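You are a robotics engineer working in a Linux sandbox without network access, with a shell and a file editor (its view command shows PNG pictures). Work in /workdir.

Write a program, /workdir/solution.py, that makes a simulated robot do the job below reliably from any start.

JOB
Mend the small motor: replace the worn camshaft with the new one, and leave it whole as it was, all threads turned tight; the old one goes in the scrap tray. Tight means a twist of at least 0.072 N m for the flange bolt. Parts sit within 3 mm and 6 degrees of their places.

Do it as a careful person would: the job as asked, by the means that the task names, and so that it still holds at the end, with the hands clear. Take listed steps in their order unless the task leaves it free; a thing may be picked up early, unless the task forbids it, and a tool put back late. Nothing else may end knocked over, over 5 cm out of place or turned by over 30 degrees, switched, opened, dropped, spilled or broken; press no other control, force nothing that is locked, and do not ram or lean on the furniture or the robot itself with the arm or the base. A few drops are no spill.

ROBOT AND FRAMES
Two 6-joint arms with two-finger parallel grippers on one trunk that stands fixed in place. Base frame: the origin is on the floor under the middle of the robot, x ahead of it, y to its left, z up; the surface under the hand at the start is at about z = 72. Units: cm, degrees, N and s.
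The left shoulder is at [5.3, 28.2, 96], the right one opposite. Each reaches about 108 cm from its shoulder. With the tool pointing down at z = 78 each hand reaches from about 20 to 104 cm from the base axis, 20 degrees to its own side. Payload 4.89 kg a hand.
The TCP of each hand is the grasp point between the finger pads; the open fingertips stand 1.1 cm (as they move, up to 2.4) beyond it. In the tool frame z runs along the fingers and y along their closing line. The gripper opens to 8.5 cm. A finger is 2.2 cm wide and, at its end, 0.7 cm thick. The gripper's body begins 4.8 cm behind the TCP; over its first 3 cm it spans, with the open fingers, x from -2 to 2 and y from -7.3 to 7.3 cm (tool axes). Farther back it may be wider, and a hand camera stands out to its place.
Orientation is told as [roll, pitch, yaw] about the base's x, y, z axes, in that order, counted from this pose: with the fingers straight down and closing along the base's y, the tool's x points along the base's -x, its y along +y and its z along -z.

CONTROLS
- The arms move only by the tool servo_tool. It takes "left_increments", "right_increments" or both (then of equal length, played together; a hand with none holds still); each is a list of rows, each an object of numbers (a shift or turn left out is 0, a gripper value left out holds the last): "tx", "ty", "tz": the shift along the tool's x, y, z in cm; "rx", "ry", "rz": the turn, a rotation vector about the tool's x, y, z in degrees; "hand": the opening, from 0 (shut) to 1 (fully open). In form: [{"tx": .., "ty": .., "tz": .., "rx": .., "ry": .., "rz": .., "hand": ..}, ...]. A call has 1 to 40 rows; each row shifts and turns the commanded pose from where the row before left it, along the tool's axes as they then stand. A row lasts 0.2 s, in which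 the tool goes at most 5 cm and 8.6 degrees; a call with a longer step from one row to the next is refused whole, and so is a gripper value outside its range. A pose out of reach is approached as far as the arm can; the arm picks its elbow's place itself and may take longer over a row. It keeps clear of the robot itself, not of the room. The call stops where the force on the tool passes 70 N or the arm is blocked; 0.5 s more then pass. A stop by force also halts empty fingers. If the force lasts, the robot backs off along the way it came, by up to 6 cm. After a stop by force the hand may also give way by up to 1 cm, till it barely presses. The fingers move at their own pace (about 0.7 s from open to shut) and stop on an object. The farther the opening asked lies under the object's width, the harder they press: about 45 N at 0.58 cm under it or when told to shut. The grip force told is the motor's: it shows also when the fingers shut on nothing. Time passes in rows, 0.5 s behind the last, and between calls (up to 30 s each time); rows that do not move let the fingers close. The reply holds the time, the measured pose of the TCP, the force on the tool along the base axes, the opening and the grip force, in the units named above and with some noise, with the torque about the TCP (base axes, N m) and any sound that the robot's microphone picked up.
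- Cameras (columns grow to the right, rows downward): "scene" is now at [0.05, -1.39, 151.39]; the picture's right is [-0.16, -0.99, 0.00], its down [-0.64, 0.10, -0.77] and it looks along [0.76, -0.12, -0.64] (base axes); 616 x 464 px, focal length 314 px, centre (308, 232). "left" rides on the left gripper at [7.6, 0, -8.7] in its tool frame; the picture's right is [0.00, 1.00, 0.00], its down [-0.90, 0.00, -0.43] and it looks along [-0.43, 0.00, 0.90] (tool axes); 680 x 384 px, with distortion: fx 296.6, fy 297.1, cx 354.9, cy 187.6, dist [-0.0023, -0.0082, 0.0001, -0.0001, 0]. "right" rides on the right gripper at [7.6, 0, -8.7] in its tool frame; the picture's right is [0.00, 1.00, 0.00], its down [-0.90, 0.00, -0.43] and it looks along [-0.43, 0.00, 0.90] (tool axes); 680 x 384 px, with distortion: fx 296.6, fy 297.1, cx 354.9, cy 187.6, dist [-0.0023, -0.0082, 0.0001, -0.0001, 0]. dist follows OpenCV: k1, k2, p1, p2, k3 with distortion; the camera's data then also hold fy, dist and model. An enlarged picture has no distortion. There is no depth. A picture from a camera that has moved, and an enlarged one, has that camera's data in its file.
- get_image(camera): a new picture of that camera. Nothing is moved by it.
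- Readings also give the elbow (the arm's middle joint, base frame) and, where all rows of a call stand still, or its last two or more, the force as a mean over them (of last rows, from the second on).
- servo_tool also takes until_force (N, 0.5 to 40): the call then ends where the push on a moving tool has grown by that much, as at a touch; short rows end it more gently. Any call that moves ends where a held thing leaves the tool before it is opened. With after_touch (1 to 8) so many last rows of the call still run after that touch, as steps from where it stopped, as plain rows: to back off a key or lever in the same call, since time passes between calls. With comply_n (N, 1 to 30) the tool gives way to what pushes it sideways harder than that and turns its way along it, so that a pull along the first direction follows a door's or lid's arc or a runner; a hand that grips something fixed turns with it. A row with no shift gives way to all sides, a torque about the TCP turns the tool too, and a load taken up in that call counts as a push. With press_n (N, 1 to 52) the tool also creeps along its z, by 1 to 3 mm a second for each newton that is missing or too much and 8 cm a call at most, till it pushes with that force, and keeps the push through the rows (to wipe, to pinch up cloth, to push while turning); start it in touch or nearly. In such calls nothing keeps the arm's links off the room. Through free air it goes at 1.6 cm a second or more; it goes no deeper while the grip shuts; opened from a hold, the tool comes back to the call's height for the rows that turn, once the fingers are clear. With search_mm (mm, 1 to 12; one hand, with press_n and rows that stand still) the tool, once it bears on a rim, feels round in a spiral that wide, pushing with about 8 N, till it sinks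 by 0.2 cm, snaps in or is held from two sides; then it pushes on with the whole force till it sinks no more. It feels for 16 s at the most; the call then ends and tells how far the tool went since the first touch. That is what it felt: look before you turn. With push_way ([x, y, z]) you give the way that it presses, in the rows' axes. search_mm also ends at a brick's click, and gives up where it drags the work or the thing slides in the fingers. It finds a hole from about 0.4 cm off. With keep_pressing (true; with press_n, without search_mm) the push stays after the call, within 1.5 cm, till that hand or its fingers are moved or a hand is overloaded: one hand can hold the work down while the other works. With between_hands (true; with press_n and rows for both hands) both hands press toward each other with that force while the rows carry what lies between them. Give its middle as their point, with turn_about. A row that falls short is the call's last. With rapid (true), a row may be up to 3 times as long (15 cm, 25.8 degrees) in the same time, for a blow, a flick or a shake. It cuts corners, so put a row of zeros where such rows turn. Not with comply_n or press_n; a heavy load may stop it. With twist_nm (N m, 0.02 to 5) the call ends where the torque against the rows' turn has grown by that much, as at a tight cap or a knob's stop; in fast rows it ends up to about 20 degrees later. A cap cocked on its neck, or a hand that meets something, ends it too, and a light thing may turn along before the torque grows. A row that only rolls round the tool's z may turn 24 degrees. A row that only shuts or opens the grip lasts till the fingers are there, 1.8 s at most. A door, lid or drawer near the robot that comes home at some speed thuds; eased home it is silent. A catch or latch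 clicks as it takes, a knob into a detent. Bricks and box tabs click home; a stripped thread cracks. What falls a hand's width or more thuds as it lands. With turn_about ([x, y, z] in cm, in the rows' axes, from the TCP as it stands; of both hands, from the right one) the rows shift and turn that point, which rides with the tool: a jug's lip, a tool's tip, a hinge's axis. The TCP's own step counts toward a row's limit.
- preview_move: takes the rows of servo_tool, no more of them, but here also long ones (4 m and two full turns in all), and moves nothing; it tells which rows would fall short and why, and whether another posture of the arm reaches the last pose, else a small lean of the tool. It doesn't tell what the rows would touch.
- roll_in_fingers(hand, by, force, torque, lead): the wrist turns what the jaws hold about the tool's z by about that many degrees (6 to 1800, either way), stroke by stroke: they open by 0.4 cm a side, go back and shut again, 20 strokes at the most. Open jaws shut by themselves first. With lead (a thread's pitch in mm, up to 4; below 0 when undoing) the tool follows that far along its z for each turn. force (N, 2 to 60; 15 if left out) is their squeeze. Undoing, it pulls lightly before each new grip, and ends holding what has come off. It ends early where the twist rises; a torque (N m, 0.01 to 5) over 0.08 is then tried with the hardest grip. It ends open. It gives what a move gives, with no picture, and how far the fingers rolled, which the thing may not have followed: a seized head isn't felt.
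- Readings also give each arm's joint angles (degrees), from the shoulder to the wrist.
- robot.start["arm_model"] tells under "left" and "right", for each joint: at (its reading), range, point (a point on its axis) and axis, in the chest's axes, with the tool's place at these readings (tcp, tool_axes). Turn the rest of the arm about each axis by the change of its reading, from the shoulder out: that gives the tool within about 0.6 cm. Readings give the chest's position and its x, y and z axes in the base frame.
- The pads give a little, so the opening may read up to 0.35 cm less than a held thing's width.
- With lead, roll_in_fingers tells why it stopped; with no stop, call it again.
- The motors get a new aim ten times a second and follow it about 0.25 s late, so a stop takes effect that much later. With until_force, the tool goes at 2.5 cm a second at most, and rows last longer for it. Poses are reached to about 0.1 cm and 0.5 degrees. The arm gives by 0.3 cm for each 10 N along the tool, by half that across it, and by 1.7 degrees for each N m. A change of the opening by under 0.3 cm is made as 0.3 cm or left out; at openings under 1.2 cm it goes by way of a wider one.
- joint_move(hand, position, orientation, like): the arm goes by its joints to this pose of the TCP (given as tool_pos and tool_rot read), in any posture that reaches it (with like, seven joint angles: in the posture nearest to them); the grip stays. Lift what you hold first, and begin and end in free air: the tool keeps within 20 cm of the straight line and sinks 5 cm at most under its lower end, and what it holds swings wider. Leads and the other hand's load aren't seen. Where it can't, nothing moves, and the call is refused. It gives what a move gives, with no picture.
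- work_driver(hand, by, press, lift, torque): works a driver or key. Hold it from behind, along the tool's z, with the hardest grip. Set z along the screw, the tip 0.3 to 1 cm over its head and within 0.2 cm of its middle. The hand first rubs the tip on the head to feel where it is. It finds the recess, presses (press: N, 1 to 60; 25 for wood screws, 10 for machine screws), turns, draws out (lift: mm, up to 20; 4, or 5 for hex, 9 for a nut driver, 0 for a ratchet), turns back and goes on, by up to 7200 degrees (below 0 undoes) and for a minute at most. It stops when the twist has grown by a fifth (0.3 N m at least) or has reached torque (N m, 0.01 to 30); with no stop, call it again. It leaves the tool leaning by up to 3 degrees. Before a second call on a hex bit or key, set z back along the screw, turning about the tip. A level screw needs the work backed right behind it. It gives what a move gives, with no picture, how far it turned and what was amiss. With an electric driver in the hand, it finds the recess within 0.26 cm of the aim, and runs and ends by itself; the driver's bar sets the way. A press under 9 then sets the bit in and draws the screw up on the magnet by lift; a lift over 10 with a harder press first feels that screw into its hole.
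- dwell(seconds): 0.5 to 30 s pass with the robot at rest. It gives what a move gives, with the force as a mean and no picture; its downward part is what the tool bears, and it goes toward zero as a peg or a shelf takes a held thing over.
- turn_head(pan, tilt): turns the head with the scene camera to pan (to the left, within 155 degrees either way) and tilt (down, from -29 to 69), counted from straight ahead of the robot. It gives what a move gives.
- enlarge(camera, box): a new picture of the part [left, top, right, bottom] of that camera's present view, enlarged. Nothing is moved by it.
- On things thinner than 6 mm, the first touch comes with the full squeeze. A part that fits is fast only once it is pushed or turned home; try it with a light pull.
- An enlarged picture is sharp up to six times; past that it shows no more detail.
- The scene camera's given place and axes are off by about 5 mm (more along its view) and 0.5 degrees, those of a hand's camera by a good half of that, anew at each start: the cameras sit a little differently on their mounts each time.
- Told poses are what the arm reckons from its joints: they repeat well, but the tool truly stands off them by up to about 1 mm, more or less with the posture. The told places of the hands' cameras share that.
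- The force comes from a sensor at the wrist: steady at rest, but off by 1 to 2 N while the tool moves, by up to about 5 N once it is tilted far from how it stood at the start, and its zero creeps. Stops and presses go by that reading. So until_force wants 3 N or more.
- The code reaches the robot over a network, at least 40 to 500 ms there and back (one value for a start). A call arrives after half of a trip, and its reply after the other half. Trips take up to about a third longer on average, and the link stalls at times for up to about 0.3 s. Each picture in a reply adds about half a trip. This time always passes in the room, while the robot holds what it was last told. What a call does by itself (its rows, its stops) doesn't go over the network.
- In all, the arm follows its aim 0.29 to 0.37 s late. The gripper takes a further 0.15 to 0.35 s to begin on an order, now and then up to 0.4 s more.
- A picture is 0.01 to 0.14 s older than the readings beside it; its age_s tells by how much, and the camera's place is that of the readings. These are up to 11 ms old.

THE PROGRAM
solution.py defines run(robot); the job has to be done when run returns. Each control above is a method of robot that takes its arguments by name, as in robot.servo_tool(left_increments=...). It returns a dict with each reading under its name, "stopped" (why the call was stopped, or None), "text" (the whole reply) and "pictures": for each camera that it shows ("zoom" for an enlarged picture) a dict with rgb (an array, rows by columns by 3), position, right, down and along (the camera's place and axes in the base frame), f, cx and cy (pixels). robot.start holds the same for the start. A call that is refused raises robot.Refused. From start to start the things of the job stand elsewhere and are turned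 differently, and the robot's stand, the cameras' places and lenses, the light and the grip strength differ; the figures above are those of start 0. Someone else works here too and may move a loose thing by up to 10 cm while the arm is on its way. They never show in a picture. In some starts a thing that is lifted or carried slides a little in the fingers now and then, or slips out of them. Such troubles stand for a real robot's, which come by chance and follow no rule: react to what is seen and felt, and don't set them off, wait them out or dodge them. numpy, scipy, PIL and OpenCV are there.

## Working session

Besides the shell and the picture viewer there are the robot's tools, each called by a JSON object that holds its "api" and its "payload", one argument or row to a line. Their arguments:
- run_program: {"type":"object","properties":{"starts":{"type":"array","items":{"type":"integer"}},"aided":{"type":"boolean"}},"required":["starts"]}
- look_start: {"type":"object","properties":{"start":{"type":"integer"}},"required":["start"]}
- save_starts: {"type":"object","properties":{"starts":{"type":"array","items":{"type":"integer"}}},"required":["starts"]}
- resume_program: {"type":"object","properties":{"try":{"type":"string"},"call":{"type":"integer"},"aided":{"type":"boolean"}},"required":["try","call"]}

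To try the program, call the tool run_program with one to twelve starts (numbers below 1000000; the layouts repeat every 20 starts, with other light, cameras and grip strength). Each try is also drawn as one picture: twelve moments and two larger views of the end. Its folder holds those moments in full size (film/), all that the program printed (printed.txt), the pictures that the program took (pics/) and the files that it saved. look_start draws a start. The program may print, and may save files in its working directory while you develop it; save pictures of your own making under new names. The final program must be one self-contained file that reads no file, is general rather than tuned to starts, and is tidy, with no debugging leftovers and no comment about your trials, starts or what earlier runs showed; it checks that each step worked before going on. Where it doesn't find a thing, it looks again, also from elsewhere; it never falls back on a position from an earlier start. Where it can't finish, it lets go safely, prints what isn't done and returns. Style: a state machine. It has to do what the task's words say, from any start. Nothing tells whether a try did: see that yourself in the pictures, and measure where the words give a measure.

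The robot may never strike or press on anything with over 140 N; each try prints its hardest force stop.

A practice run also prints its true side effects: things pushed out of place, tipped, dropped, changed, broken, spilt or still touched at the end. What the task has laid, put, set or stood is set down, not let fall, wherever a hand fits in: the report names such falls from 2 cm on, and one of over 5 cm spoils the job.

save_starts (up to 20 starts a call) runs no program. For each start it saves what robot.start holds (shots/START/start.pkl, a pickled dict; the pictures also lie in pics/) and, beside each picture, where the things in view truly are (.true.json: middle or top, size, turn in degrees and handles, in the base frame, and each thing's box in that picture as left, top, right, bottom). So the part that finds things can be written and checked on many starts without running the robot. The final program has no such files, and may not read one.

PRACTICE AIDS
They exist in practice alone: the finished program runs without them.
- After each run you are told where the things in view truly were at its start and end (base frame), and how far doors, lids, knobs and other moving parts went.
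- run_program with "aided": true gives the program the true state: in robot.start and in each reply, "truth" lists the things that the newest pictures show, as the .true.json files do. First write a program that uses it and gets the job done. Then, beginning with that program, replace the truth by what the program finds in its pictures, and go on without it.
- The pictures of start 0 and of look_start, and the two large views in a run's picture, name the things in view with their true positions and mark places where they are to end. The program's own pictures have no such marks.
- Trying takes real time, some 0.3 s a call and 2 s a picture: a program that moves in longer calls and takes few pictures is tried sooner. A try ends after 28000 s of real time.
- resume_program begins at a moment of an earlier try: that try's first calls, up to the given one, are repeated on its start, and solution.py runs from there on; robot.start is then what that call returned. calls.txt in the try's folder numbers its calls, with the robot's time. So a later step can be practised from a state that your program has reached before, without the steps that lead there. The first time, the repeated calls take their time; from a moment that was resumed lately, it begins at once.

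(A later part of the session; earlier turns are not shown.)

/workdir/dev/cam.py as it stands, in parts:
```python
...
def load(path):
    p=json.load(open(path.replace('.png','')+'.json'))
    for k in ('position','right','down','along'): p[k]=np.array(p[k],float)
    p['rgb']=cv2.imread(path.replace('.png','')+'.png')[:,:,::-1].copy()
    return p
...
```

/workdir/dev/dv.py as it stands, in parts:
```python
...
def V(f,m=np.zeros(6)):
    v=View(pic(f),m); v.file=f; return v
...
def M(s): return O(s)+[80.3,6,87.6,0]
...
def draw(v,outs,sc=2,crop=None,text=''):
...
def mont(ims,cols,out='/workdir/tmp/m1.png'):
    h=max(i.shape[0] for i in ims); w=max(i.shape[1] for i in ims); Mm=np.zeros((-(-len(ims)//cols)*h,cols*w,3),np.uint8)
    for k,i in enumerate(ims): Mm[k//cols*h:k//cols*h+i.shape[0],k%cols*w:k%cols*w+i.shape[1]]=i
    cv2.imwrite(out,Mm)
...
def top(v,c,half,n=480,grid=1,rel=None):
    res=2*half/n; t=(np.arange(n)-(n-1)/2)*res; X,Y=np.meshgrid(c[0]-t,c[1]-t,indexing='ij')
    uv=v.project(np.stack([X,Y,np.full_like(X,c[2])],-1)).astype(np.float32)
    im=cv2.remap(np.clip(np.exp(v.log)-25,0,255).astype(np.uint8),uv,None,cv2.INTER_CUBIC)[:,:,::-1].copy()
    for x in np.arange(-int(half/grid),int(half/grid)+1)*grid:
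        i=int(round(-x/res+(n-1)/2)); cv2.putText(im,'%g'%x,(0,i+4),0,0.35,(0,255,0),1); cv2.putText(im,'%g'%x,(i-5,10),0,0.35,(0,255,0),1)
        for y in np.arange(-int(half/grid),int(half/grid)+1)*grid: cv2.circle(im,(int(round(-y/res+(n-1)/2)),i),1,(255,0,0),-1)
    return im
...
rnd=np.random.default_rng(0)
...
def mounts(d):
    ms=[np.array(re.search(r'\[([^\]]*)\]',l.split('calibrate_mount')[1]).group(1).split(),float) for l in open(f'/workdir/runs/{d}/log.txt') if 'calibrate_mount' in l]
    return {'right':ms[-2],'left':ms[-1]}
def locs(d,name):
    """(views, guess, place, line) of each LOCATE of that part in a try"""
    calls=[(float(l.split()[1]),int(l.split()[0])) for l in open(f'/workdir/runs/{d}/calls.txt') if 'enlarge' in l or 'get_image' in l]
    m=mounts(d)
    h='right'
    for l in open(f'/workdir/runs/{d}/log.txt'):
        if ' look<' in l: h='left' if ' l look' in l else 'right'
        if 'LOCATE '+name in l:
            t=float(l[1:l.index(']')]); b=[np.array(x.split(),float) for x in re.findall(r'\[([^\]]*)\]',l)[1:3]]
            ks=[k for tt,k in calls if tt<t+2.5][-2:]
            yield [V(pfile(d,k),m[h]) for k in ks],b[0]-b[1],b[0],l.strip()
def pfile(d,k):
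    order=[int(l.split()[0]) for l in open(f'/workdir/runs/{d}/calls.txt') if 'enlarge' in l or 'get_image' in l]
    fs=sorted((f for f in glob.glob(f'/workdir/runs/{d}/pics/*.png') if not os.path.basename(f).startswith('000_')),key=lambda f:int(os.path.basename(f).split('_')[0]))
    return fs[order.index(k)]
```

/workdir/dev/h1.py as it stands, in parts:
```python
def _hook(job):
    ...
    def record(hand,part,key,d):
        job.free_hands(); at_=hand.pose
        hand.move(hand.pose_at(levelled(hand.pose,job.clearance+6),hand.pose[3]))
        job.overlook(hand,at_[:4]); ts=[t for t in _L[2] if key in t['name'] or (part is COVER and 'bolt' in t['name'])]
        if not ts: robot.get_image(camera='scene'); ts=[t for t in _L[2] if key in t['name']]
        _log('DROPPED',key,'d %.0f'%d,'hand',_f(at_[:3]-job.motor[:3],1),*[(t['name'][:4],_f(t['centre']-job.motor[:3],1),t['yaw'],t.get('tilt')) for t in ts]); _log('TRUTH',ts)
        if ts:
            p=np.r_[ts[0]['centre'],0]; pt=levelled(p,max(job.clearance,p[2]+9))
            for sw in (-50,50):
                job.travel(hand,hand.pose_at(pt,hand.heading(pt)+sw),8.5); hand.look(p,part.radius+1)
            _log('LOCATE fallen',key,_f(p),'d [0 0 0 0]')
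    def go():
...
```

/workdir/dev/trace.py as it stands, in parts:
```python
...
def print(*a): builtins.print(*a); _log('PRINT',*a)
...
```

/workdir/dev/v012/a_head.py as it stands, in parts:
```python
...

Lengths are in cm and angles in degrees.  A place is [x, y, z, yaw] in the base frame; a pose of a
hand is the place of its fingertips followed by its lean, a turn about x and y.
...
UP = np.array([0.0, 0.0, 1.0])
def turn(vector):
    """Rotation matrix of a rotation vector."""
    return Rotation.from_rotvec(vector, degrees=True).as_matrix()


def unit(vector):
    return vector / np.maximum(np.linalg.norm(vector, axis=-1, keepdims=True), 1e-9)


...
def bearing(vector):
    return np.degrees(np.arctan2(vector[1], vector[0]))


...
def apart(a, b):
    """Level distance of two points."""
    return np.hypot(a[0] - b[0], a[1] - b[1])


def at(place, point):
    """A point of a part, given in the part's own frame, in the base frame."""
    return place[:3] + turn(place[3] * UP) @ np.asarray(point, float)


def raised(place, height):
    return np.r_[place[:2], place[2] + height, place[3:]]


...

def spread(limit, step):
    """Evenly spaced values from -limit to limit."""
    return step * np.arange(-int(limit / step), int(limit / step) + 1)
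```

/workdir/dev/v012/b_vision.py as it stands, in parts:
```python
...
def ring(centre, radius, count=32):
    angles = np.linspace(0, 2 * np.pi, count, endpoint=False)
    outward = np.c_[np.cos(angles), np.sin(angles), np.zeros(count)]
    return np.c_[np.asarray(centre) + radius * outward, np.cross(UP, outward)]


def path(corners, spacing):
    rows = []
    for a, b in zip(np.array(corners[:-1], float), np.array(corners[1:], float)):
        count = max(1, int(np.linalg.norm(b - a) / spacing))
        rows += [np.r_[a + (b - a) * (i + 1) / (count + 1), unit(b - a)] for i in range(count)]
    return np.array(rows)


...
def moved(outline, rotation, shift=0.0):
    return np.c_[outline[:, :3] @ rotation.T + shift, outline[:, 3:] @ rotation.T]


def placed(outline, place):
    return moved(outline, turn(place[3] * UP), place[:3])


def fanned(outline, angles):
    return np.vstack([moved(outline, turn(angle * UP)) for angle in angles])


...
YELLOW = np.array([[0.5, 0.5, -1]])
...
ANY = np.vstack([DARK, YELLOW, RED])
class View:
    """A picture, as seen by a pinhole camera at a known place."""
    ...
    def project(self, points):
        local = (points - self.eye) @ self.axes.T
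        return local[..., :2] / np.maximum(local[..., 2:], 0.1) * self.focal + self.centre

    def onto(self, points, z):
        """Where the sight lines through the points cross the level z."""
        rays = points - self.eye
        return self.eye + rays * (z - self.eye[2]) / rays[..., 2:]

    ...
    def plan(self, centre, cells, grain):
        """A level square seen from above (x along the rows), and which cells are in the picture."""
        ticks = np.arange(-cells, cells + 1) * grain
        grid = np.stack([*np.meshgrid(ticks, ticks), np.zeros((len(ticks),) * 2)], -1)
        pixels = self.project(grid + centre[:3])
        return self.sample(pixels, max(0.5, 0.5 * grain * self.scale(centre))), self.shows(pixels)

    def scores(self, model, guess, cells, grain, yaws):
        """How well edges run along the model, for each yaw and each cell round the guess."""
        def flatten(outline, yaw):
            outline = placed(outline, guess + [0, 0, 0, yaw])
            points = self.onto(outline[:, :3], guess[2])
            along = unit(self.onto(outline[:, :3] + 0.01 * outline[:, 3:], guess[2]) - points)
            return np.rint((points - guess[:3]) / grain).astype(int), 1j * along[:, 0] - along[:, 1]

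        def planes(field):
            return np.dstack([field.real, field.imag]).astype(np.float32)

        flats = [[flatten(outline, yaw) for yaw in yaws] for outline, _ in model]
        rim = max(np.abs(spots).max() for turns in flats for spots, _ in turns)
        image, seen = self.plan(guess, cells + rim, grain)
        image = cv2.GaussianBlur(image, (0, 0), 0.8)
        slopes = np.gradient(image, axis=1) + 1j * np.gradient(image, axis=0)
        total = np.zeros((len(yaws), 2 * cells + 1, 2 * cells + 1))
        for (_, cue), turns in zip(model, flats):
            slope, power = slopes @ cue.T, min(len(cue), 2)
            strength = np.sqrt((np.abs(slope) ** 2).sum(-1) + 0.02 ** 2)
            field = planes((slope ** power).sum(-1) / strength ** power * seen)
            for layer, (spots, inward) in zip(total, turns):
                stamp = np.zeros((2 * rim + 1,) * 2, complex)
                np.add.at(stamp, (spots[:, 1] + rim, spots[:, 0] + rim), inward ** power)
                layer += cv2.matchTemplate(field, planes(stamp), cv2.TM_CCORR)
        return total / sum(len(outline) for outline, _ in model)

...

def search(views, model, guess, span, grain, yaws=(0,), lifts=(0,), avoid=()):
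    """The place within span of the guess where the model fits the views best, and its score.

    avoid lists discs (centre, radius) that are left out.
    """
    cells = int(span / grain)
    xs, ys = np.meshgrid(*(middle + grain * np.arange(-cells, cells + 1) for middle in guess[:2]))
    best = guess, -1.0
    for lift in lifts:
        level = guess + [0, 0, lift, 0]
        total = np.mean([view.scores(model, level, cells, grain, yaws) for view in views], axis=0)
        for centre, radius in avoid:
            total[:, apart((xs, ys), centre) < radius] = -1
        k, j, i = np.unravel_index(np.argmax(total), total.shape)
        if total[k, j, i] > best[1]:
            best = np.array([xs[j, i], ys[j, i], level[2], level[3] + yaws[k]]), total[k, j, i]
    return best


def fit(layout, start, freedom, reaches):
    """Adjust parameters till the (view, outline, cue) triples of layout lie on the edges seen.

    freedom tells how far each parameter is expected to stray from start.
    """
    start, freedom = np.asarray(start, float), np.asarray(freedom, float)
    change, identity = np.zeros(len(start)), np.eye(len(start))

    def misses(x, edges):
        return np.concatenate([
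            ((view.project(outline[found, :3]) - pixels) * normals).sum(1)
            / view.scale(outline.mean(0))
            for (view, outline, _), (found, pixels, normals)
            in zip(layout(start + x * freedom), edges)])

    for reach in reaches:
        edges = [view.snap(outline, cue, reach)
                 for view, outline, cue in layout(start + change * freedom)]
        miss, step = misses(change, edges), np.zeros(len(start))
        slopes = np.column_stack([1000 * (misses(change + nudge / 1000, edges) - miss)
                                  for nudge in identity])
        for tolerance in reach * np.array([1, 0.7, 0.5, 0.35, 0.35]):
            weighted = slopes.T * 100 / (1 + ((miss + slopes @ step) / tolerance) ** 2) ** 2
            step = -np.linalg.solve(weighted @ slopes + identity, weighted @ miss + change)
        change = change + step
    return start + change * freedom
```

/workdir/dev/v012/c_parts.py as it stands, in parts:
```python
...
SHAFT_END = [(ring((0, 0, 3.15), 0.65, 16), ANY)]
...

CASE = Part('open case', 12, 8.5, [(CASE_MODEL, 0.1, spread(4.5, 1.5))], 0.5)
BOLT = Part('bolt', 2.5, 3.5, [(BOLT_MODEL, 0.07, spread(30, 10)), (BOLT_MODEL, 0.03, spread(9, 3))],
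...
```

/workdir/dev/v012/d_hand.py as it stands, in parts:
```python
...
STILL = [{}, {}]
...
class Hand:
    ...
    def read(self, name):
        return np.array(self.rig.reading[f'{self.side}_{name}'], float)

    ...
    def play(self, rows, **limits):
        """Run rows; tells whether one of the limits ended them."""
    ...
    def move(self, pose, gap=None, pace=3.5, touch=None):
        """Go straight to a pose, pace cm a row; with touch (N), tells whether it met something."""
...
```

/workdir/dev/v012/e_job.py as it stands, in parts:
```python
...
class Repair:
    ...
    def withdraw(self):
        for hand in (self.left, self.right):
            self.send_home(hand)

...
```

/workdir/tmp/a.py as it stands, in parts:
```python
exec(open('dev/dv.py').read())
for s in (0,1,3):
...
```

```bash
cd /workdir && for s in 2 3 4 5 6 7 8 9 10 11 14 19; do echo -n "$s: "; grep "SEARCH held_place" runs/012_start$s/log.txt | sed 's/.* d \(\[[^]]*\]\).*/\1/' | tr '\n' ' '; grep "move<set_down.*until\|scrap_worn.*until" runs/012_start$s/log.txt | sed 's/.* [0-9]* \[[^ ]* [^ ]* \([^]]*\)\] \[[^]]*\] F.*/\1/' | tr '\n' ' '; echo; done; grep -l "left the tool" runs/00[5-9]_*/*.txt | head -20; python3 - <<'EOF'
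import json,glob
seen={}
for f in glob.glob('/workdir/shots/0/pics/*.true.json')+glob.glob('/workdir/shots/1/pics/*.true.json'):
    d=json.load(open(f)); d=d if isinstance(d,list) else d.get('things',d)
    for t in d:
        if t['name'] not in seen and any(k in t['name'] for k in('motor','board','tray','leaflet','brush','basket','cam')): seen[t['name']]=1; print(f.split('/')[3],{k:v for k,v in t.items() if k!='box'})
EOF
```

```text
2: [0.03 -0.03 -0.04 2] [0.03 -0.03 0.04 2] [0.08 0 0.04 0] 76.45 72 78.29 
3: [-0.07 -0.07 -0.04 0] [-0.07 0 -0.04 1] [-0.08 0 0.04 0] 76.36 72.01 78.43 
4: [-0.03 -0.07 0.04 -1] [0.03 0.03 0.04 1] [0 0 0.04 0] 76.47 72.01 78.34 
5: [-0.07 -0.07 0.04 0] [-0.03 0 0.04 1] [0.08 0 0.04 0] 76.43 72.06 78.38 
6: [0.03 -0.07 -0.04 -2] [-0.03 -0.03 0.04 -2] [0 0 0.12 0] 76.45 72.04 78.39 
7: [-0.03 -0.07 0.04 -1] [0 0 0.04 2] [-0.08 0.08 0.04 0] 76.52 72.02 78.4 
8: [-0.03 -0.07 -0.04 -1] [-0.03 -0.03 0.04 -1] [-0.08 -0.08 0.04 0] [0 0 0.04 0] 76.36 71.97 78.39 
9: [-0.07 -0.03 0.12 0] [-0.03 0 0.12 1] [0 0 0.04 0] 76.48 72.03 78.38 
10: [-0.07 -0.07 0.04 -2] [-0.03 0 0.04 0] [-0.08 0.08 0.12 0] 76.41 71.98 78.36 
11: [-0.03 -0.07 0.04 -1] [0 0.07 -0.12 -2] [-0.08 0.08 0.12 1] 76.57 71.95 78.33 
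14: [-0.07 -0.07 0.12 1] [0 0.07 0.12 -1] [-0.08 0.08 0.04 0] 76.35 71.98 78.72 
19: [-0.07 -0.07 0.04 0] [0 0 0.12 0] [-0.08 0 0.04 0] 76.41 71.99 78.27 
runs/008_start15/log.txt
runs/008_start6/log.txt
runs/008_start8/log.txt
0 {'name': 'new camshaft', 'centre': [75.5, -17.5, 78.7], 'size': [6.5, 6.5, 9.6], 'yaw': 10.0, 'tilt': 0, 'foot_top_z': [73.9, 83.5]}
0 {'name': 'scrap tray', 'top': [91.5, -23.2, 73.9], 'size': [14.0, 16.0], 'yaw': -90.0}
0 {'name': 'small motor', 'centre': [81.5, 2.4, 82.7], 'size': [25.2, 19.3, 18.5], 'yaw': -90.0, 'tilt': 0, 'foot_top_z': [73.5, 92.0]}
1 {'name': 'wire brush', 'centre': [74.0, -35.0, 74.0], 'size': [26.6, 3.0, 4.0], 'yaw': -6.0, 'tilt': 0, 'foot_top_z': [72.0, 76.0], 'handles': [[66.4, -34.2, 75.3]]}
1 {'name': 'engine board', 'centre': [76.5, 8.0, 74.4], 'size': [72.0, 31.0, 4.9], 'yaw': -90.0, 'tilt': 0, 'foot_top_z': [72.0, 76.9]}
1 {'name': 'scrubbing brush', 'centre': [83.7, -48.0, 76.2], 'size': [16.3, 6.3, 8.4], 'yaw': 5.0, 'tilt': 0, 'foot_top_z': [72.0, 80.4], 'handles': [[82.7, -48.1, 79.5]]}
```

```bash
cd /workdir && cat > tmp/t1.py <<'EOF'
exec(open('dev/dv.py').read())
import ast
S13=(20,21,22,23,24,25,26,27,28,29,35,39)
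data=[]
for s in S13:
    d=f'013_start{s}'; m=mounts(d)
    calls=[(float(l.split()[1]),int(l.split()[0])) for l in open(f'runs/{d}/calls.txt') if 'enlarge' in l or 'get_image' in l]
    for l in open(f'runs/{d}/log.txt'):
        if '] TRUTH' in l: T=ast.literal_eval(l.split('TRUTH')[1].strip())
        if 'LOCATE fallen' in l:
            t=float(l[1:l.index(']')]); ks=[k for tt,k in calls if tt<t+1][-3:]
            h='left' if 'cover' in l else 'right'
            data.append(dict(s=s,name=T[0]['name'],truth=T[0],files=[pfile(d,k) for k in ks],mount=m[h]))
pickle.dump(data,open('tmp/fallen.pkl','wb'))
ims=[]
for x in data:
    if x['truth']['tilt']>5 and 'cam' in x['name']: ims.append(draw(V(x['files'][2],x['mount']),[],sc=0.6,text=f"{x['s']} {x['truth']['tilt']}"))
for x in data:
    if 5<x['truth']['tilt']<90 and 'cover' in x['name'] and len(ims)<12: ims.append(draw(V(x['files'][0],x['mount']),[],sc=0.6,text=f"{x['s']} {x['truth']['tilt']}"))
mont(ims,3)
EOF
python3 tmp/t1.py
```

```text
(no output)
```

View /workdir/tmp/m1.png

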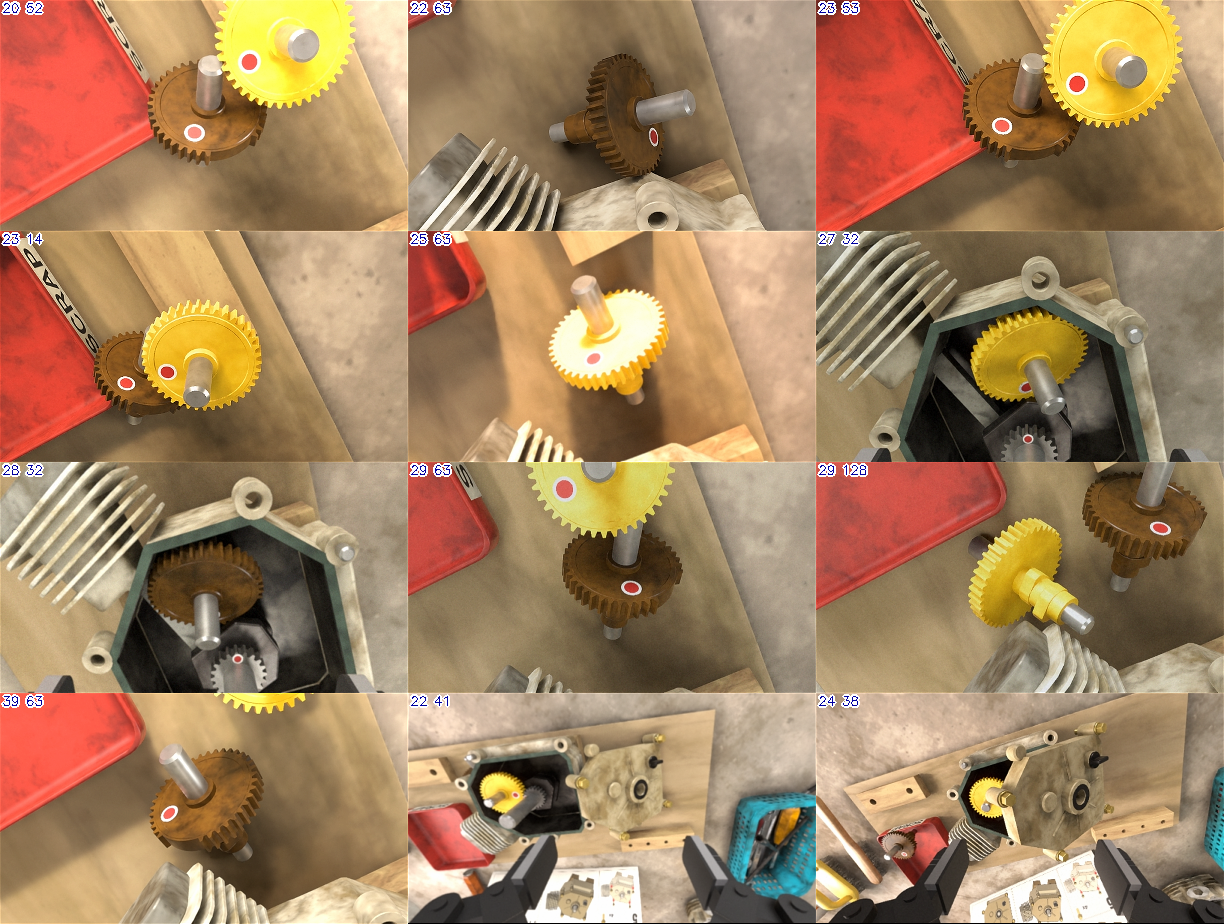

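```bash
cd /workdir && cat > solution.py <<'EOF'
EOF
cat src/[a-e]_*.py > solution.py; cat >> solution.py <<'EOF'
import pickle
def run(robot):
    j=Repair(robot); out=[]
    j.withdraw()
    r,l=j.right,j.left
    r.move(np.array([58,-14,100,0,0,0.]))
    l.move(np.array([58,30,112,-90,0,0.])); l.move(np.array([58,24,108,-90,-62,0.]))
    for yaw in (0,90,-90):
        r.move(np.array([58,-14,100,yaw,0,0.])); r.play(STILL)
        p=robot.get_image(camera='left')['pictures']['left']
        out.append((p,r.pose,r.axes))
    pickle.dump(out,open('hand.pkl','wb'))
EOF
```

```text
(no output)
```

{"api": "run_program", "payload": {
  "starts": [9],
  "aided": true
}}

```text
start 9: the program ran to its end; ended at 27 s after 14 calls; force stops 0; side effects: none; picture: runs/014_start9/film.png
truly, at the start (base frame, cm): new camshaft middle [70.5, -17.5, 78.7], turned 10.0 degrees; side cover middle [75.4, 5.0, 87.4], turned -90.0 degrees; flange bolt middle [67.8, 12.6, 86.1], turned -90.0 degrees; flange bolt middle [71.5, -4.1, 86.1], turned -90.0 degrees; flange bolt middle [83.0, 1.8, 86.1], turned -90.0 degrees; flange bolt middle [81.1, 14.1, 86.1], turned -90.0 degrees; scrap tray top [86.5, -23.2, 73.9], turned -90.0 degrees; small motor middle [76.5, 2.4, 82.7], turned -90.0 degrees; 12 mm tee wrench middle [97.8, 53.2, 78.2], turned -92.0 degrees; spanner middle [97.2, 49.9, 77.8], turned 178.0 degrees; wire brush middle [79.0, -40.0, 74.0], turned -6.0 degrees; engine board middle [81.5, 3.0, 74.4], turned -90.0 degrees; pliers middle [97.3, 49.4, 73.8], turned 2.0 degrees
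truly, at the end (base frame, cm): new camshaft middle [70.5, -17.5, 78.7], turned 10.0 degrees; side cover middle [75.4, 5.0, 87.4], turned -90.0 degrees; flange bolt middle [67.8, 12.6, 86.1], turned -90.0 degrees; flange bolt middle [71.5, -4.1, 86.1], turned -90.0 degrees; flange bolt middle [83.0, 1.8, 86.1], turned -90.0 degrees; flange bolt middle [81.1, 14.1, 86.1], turned -90.0 degrees; scrap tray top [86.5, -23.2, 73.9], turned -90.0 degrees; small motor middle [76.5, 2.4, 82.7], turned -90.0 degrees; scrap tray middle [86.5, -23.2, 75.1], turned -90.0 degrees; engine board middle [81.5, 3.0, 74.4], turned -90.0 degrees
```

```bash
cd /workdir && cat > tmp/t1.py <<'EOF'
exec(open('dev/dv.py').read())
ims=[]
for k,(p,pose,ax) in enumerate(pickle.load(open('runs/014_start9/hand.pkl','rb'))):
    v=View(p,np.zeros(6)); u=ax[:,0] if k==0 else ax[:,1]
    res=.075; a=np.arange(-15,15,res); s=np.arange(34,-2,-res); A,S=np.meshgrid(a,s)
    P=pose[:3]+A[...,None]*u-S[...,None]*ax[:,2]+(0 if k!=2 else 7.6*ax[:,0])
    im=cv2.remap(np.clip(np.exp(v.log)-25,0,255).astype(np.uint8),v.project(P).astype(np.float32),None,cv2.INTER_CUBIC)[:,:,::-1].copy()
    im=(255*(im/255)**.6).astype(np.uint8)
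    for x in range(-14,15,2):
        cv2.putText(im,str(x),(int((x+15)/res)-6,10),0,.33,(0,0,255),1)
        for y in range(0,34,2): cv2.circle(im,(int((x+15)/res),int((34-y)/res)),1,(0,0,255),-1); cv2.putText(im,str(y),(0,int((34-y)/res)+3),0,.33,(0,0,255),1)
    ims.append(im)
vs,g,p,l=next(locs('012_start9','open case'))
ims+=[top(v,p[:3]+[0,-4,-2.8],15,400,2) for v in vs]
x=pickle.load(open('tmp/fallen.pkl','rb'))[0]
ims.append(top(V(x['files'][0],x['mount']),M(20)[:3]+[0,-20,-11],20,400,4))
mont(ims,3)
EOF
python3 tmp/t1.py
```

```text
(no output)
```

View /workdir/tmp/m1.png

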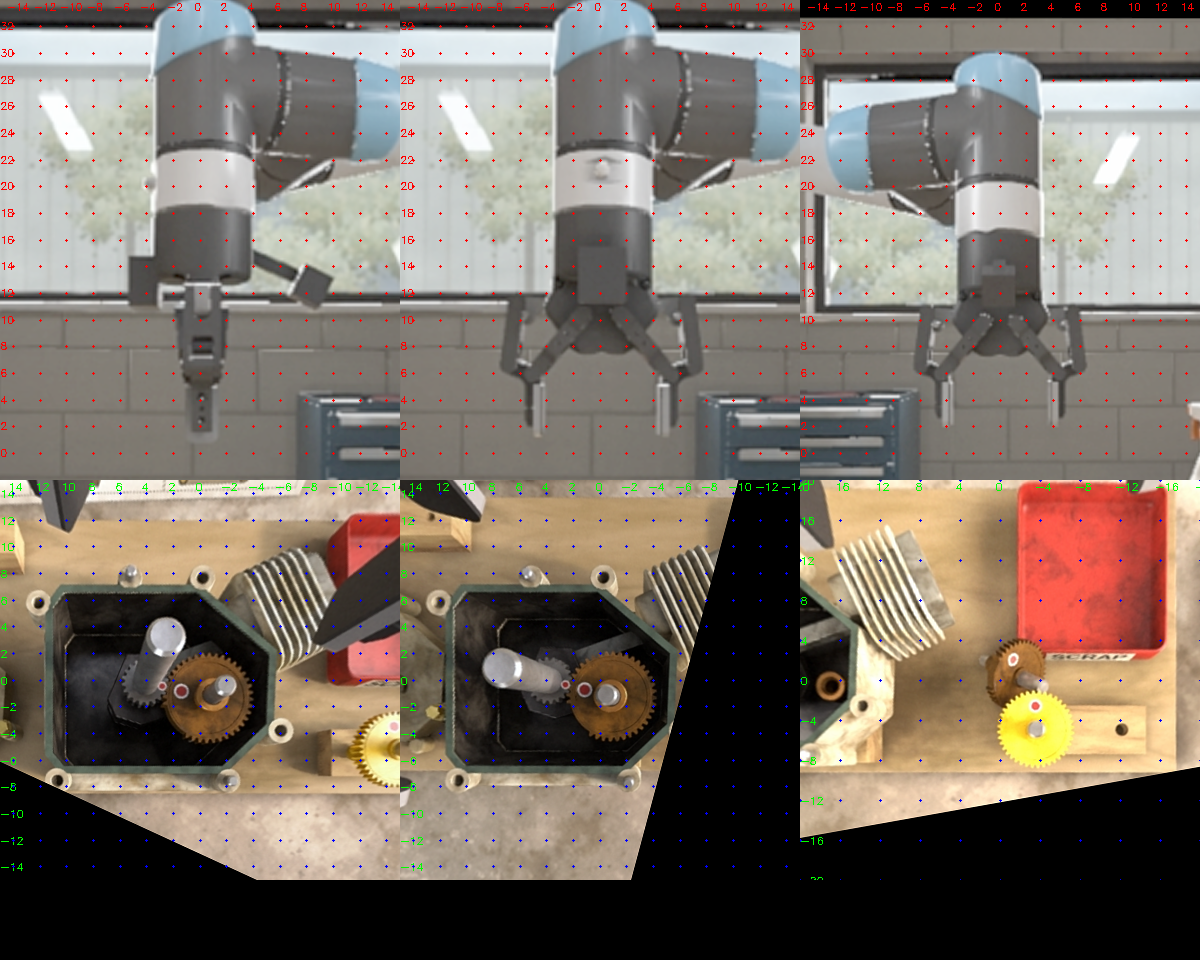

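```bash
cd /workdir && cat > dev/sub.py <<'EOF'
def sub(f,a,b):
    s=open(f).read(); assert s.count(a)==1,(f,a,s.count(a)); open(f,'w').write(s.replace(a,b))
def between(f,a,b,new):
    s=open(f).read(); i=s.index(a); j=s.index(b,i) if b else len(s); open(f,'w').write(s[:i]+new+s[j:])
A='/workdir/src/a_head.py'; B='/workdir/src/b_vision.py'; C='/workdir/src/c_parts.py'; D='/workdir/src/d_hand.py'; E='/workdir/src/e_job.py'; T='/workdir/dev/trace.py'
EOF
cat dev/v012/[a-e]_*.py > solution.py
python3 - <<'EOF'
exec(open('dev/sub.py').read())
between(A,"Lengths are in cm",'"""',"""Lengths are in cm and angles in degrees.  A pose is [x, y, z, yaw, lean about x, lean about y] in
the base frame.  That of a hand is taken at its fingertips; that of a part is called its place.
""")
between(A,"def at(place, point)","def raised",'''def posed(point, yaw=0.0, lean=(0.0, 0.0)):
    return np.r_[point[:3], yaw, lean[:2]].astype(float)


def attitude(pose):
    """The rotation matrix of a pose."""
    return turn([*pose[4:], 0]) @ turn(pose[3] * UP)


def slant(pose):
    return np.hypot(*pose[4:])


def framed(point, rotation):
    """The pose at a point with the given rotation matrix."""
    lean = unit(np.cross(UP, rotation[:, 2])) * np.degrees(np.arccos(min(rotation[2, 2], 1)))
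    return posed(point, bearing(turn(-lean) @ rotation[:, 0]), lean)


def at(pose, point):
    """A point given in the frame of a pose, in the base frame."""
    return pose[:3] + attitude(pose) @ point[:3]


def compose(pose, local):
    """A pose given in the frame of another, in the base frame."""
    return framed(at(pose, local), attitude(pose) @ attitude(local))


def inverse(pose):
    return framed(-pose[:3] @ attitude(pose), attitude(pose).T)


def backed(pose, length):
    """A pose moved up its own axis."""
    return np.r_[at(pose, length * UP), pose[3:]]


''')
between(A,"def raised","def spread",'''def raised(pose, height):
    return levelled(pose, pose[2] + height)


def levelled(pose, z):
    return np.r_[pose[:2], z, pose[3:]]


''')
between(A,"def spread",None,'''def spread(limit, step):
    """Evenly spaced values from -limit to limit."""
    return step * np.arange(-int(limit / step), int(limit / step) + 1)


def leans(limit, step):
    """Evenly spaced leans in all directions, up to limit."""
    ticks = spread(limit, step)
    return [(x, y) for x in ticks for y in ticks if np.hypot(x, y) <= limit]


''')
sub(B,"return moved(outline, turn(place[3] * UP), place[:3])","return moved(outline, attitude(place), place[:3])")
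between(B,"    def scores(self","        def planes",'''    def scores(self, model, places, cells, grain):
        """How well edges run along the model, for each place and each cell round their one point."""
        centre = places[0][:3]

        def flatten(outline):
            points = self.onto(outline[:, :3], centre[2])
            along = unit(self.onto(outline[:, :3] + 0.01 * outline[:, 3:], centre[2]) - points)
            return np.rint((points - centre) / grain).astype(int), 1j * along[:, 0] - along[:, 1]

''')
sub(B,"flats = [[flatten(outline, yaw) for yaw in yaws] for outline, _ in model]","flats = [[flatten(placed(outline, place)) for place in places] for outline, _ in model]")
sub(B,"self.plan(guess, cells + rim, grain)","self.plan(centre, cells + rim, grain)")
sub(B,"total = np.zeros((len(yaws),","total = np.zeros((len(places),")
between(B,"def search(","def fit(",'''def search(views, model, guess, span, grain, yaws=(0,), lifts=(0,), tilts=((0, 0),), avoid=()):
    """The place within span of the guess where the model fits the views best, and its score.

    yaws, lifts and tilts are tried in addition to the guess's own; avoid lists discs (centre,
    radius) that are left out.
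    """
    cells = int(span / grain)
    xs, ys = np.meshgrid(*(middle + grain * np.arange(-cells, cells + 1) for middle in guess[:2]))
    best = guess, -1.0
    for lift in lifts:
        places = [guess + [0, 0, lift, yaw, *tilt] for yaw in yaws for tilt in tilts]
        total = np.mean([view.scores(model, places, cells, grain) for view in views], axis=0)
        for centre, radius in avoid:
            total[:, apart((xs, ys), centre) < radius] = -1
        k, j, i = np.unravel_index(np.argmax(total), total.shape)
        if total[k, j, i] > best[1]:
            best = np.r_[xs[j, i], ys[j, i], places[k][2:]], total[k, j, i]
    return best


''')
EOF
cat > tmp/t2.py <<'EOF'
exec(open('dev/dv.py').read())
data=pickle.load(open('tmp/fallen.pkl','rb'))
def sides(z0,z1,r,sp): return fanned(path([(r,0,z0),(r,0,z1)],sp),range(0,360,45))
def mk(cue):
    return {'base':SHAFT_END+[(ring((0,0,-.2),3.27,48),cue)],
     'sides':[(np.vstack([ring((0,0,3.15),.65,16),sides(.6,3.1,.7,.6)]),ANY),(ring((0,0,-.2),3.27,48),cue)],
     'grey':[(ring((0,0,3.1),.68,16),-YELLOW),(ring((0,0,-.2),3.27,48),cue)],
     'two':[(np.vstack([ring((0,0,3.15),.65,24),sides(.6,3.1,.7,.6)]),ANY),(np.vstack([ring((0,0,-.1),3.27,40),ring((0,0,-1.1),3.27,40)]),cue)]}
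RUST=np.array([[.3,-.65,-.65]])
for x in data:
    if 'cam' not in x['name']: continue
    t=x['truth']; v=V(x['files'][0],x['mount']); g=posed(np.r_[t['centre'][:2]+rnd.uniform(-5,5,2),79.5])
    if t['tilt']<5 and t['centre'][2]>82: continue
    out=f"{x['s']} {x['name'][:4]} {t['tilt']:3d} "; t0=time.time()
    for cue in ([YELLOW] if 'new' in x['name'] else [ANY,RUST]):
      for n,m in mk(cue).items():
        p,s=search([v],m,g,14,.2,lifts=(-2,2.5),tilts=leans(66,16))
        out+=f"| {s:.2f} {apart(at(p,-1.53*UP),t['centre']):4.1f} {slant(p):2.0f} "
    print(out,'%.0f'%(time.time()-t0),flush=True)
EOF
python3 tmp/t2.py
```

```text
20 worn  52 | 0.88  5.9 16 | 0.68  5.9 16 | 0.90  5.9 16 | 0.72  5.9 16 | 0.80 12.3 64 | 0.54 20.9 32 | 0.69  0.6 36 | 0.54  0.2 16  9
20 new    0 | 0.72  5.6 16 | 0.52  1.5 32 | 0.77  0.8  0 | 0.54  5.6 16  4
21 new    0 | 0.81  0.3 36 | 0.55  0.2 36 | 0.87  0.7  0 | 0.60  0.3 36  3
22 worn  63 | 0.71  3.8 64 | 0.56  0.3 64 | 0.65 11.8 48 | 0.52  9.9  0 | 0.78 11.2 36 | 0.60 11.1 66 | 0.74 11.2 36 | 0.63 11.0 36  6
23 worn  53 | 0.80  5.5 16 | 0.54  5.5 16 | 0.86  5.5 16 | 0.60  5.5 16 | 0.79 11.5 64 | 0.58 18.1  0 | 0.69  7.4 48 | 0.57 18.1  0  7
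23 new   14 | 0.80  0.3 16 | 0.70  0.3 16 | 0.89  0.3 16 | 0.64  0.4 23  4
24 worn   0 | 0.89 11.0  0 | 0.62  0.6  0 | 0.92 11.0  0 | 0.64  0.4  0 | 0.76 20.7 64 | 0.62  5.5  0 | 0.66  9.5 48 | 0.59  6.4 32  9
25 worn   0 | 0.76 10.7 23 | 0.57 11.0 32 | 0.82  0.5  0 | 0.58 11.0 32 | 0.83  8.5 64 | 0.55  6.0 32 | 0.75 12.7 66 | 0.51  6.9  0  9
25 new   63 | 0.74 10.0 64 | 0.57  3.7 23 | 0.64 13.8 16 | 0.54  3.7 23  4
26 new    0 | 0.74  0.6 23 | 0.65  0.6 23 | 0.83  0.6 23 | 0.61  0.4 23  5
27 worn   0 | 0.90 11.5  0 | 0.57  0.9  0 | 0.89 11.5  0 | 0.62  0.6  0 | 0.84  9.3 64 | 0.57 15.4 23 | 0.69  9.1 48 | 0.55 16.6 16  9
27 new   32 | 0.74  1.1 16 | 0.67  1.1 23 | 0.82  1.1 16 | 0.67  1.1 23  4
28 worn  32 | 0.66 13.1 64 | 0.57  0.4 36 | 0.67  1.0  0 | 0.56  1.4  0 | 0.79 11.0 64 | 0.63 15.3 51 | 0.71 15.7 45 | 0.60 15.3 51  9
28 new    0 | 0.89  0.3 32 | 0.62  0.8  0 | 0.95  0.6  0 | 0.66  0.4  0  5
29 worn  63 | 0.88  6.3 16 | 0.63  6.3 16 | 0.90  6.3 16 | 0.68  6.3 16 | 0.78 13.0 66 | 0.66  0.4 58 | 0.79  0.4 58 | 0.64  1.2 23  9
29 new  128 | 0.88  1.6 45 | 0.67  1.6 45 | 0.87  1.7 45 | 0.70  1.6 45  5
39 worn  63 | 0.75  9.2 23 | 0.62  9.2 23 | 0.82  8.7 23 | 0.63  9.2 23 | 0.80 11.1 32 | 0.59  0.4 48 | 0.72 11.3 45 | 0.62 11.1 32  9
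39 new    0 | 0.77  1.6 36 | 0.60  5.3 66 | 0.81  1.6 36 | 0.54  1.1 16  5
```

```bash
cd /workdir && ls && ls dev src dev/v012 && wc -l src/*.py dev/v012/*.py solution.py && cat dev/build.sh dev/sub.py
```

```text
dev
pics
runs
shots
solution.py
src
start0
tmp
dev:
build.sh
cam.py
dv.py
e1.py
e2.py
e3.py
e4.py
e5.py
e6.py
e7.py
h1.py
inject.py
lib0.py
lib1.py
mont.py
sift.py
stat.py
sub.py
trace.py
v012

dev/v012:
a_head.py
b_vision.py
c_parts.py
d_hand.py
e_job.py

src:
a_head.py
b_vision.py
c_parts.py
d_hand.py
e_job.py
   104 src/a_head.py
   190 src/b_vision.py
   139 src/c_parts.py
   223 src/d_hand.py
   428 src/e_job.py
    65 dev/v012/a_head.py
   188 dev/v012/b_vision.py
   139 dev/v012/c_parts.py
   223 dev/v012/d_hand.py
   428 dev/v012/e_job.py
  1043 solution.py
  3170 total
cd /workdir; cat src/[a-e]_*.py "$@" > solution.py; python3 -c "import solution" && wc -l solution.py
def sub(f,a,b):
    s=open(f).read(); assert s.count(a)==1,(f,a,s.count(a)); open(f,'w').write(s.replace(a,b))
def between(f,a,b,new):
    s=open(f).read(); i=s.index(a); j=s.index(b,i) if b else len(s); open(f,'w').write(s[:i]+new+s[j:])
A='/workdir/src/a_head.py'; B='/workdir/src/b_vision.py'; C='/workdir/src/c_parts.py'; D='/workdir/src/d_hand.py'; E='/workdir/src/e_job.py'; T='/workdir/dev/trace.py'
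```

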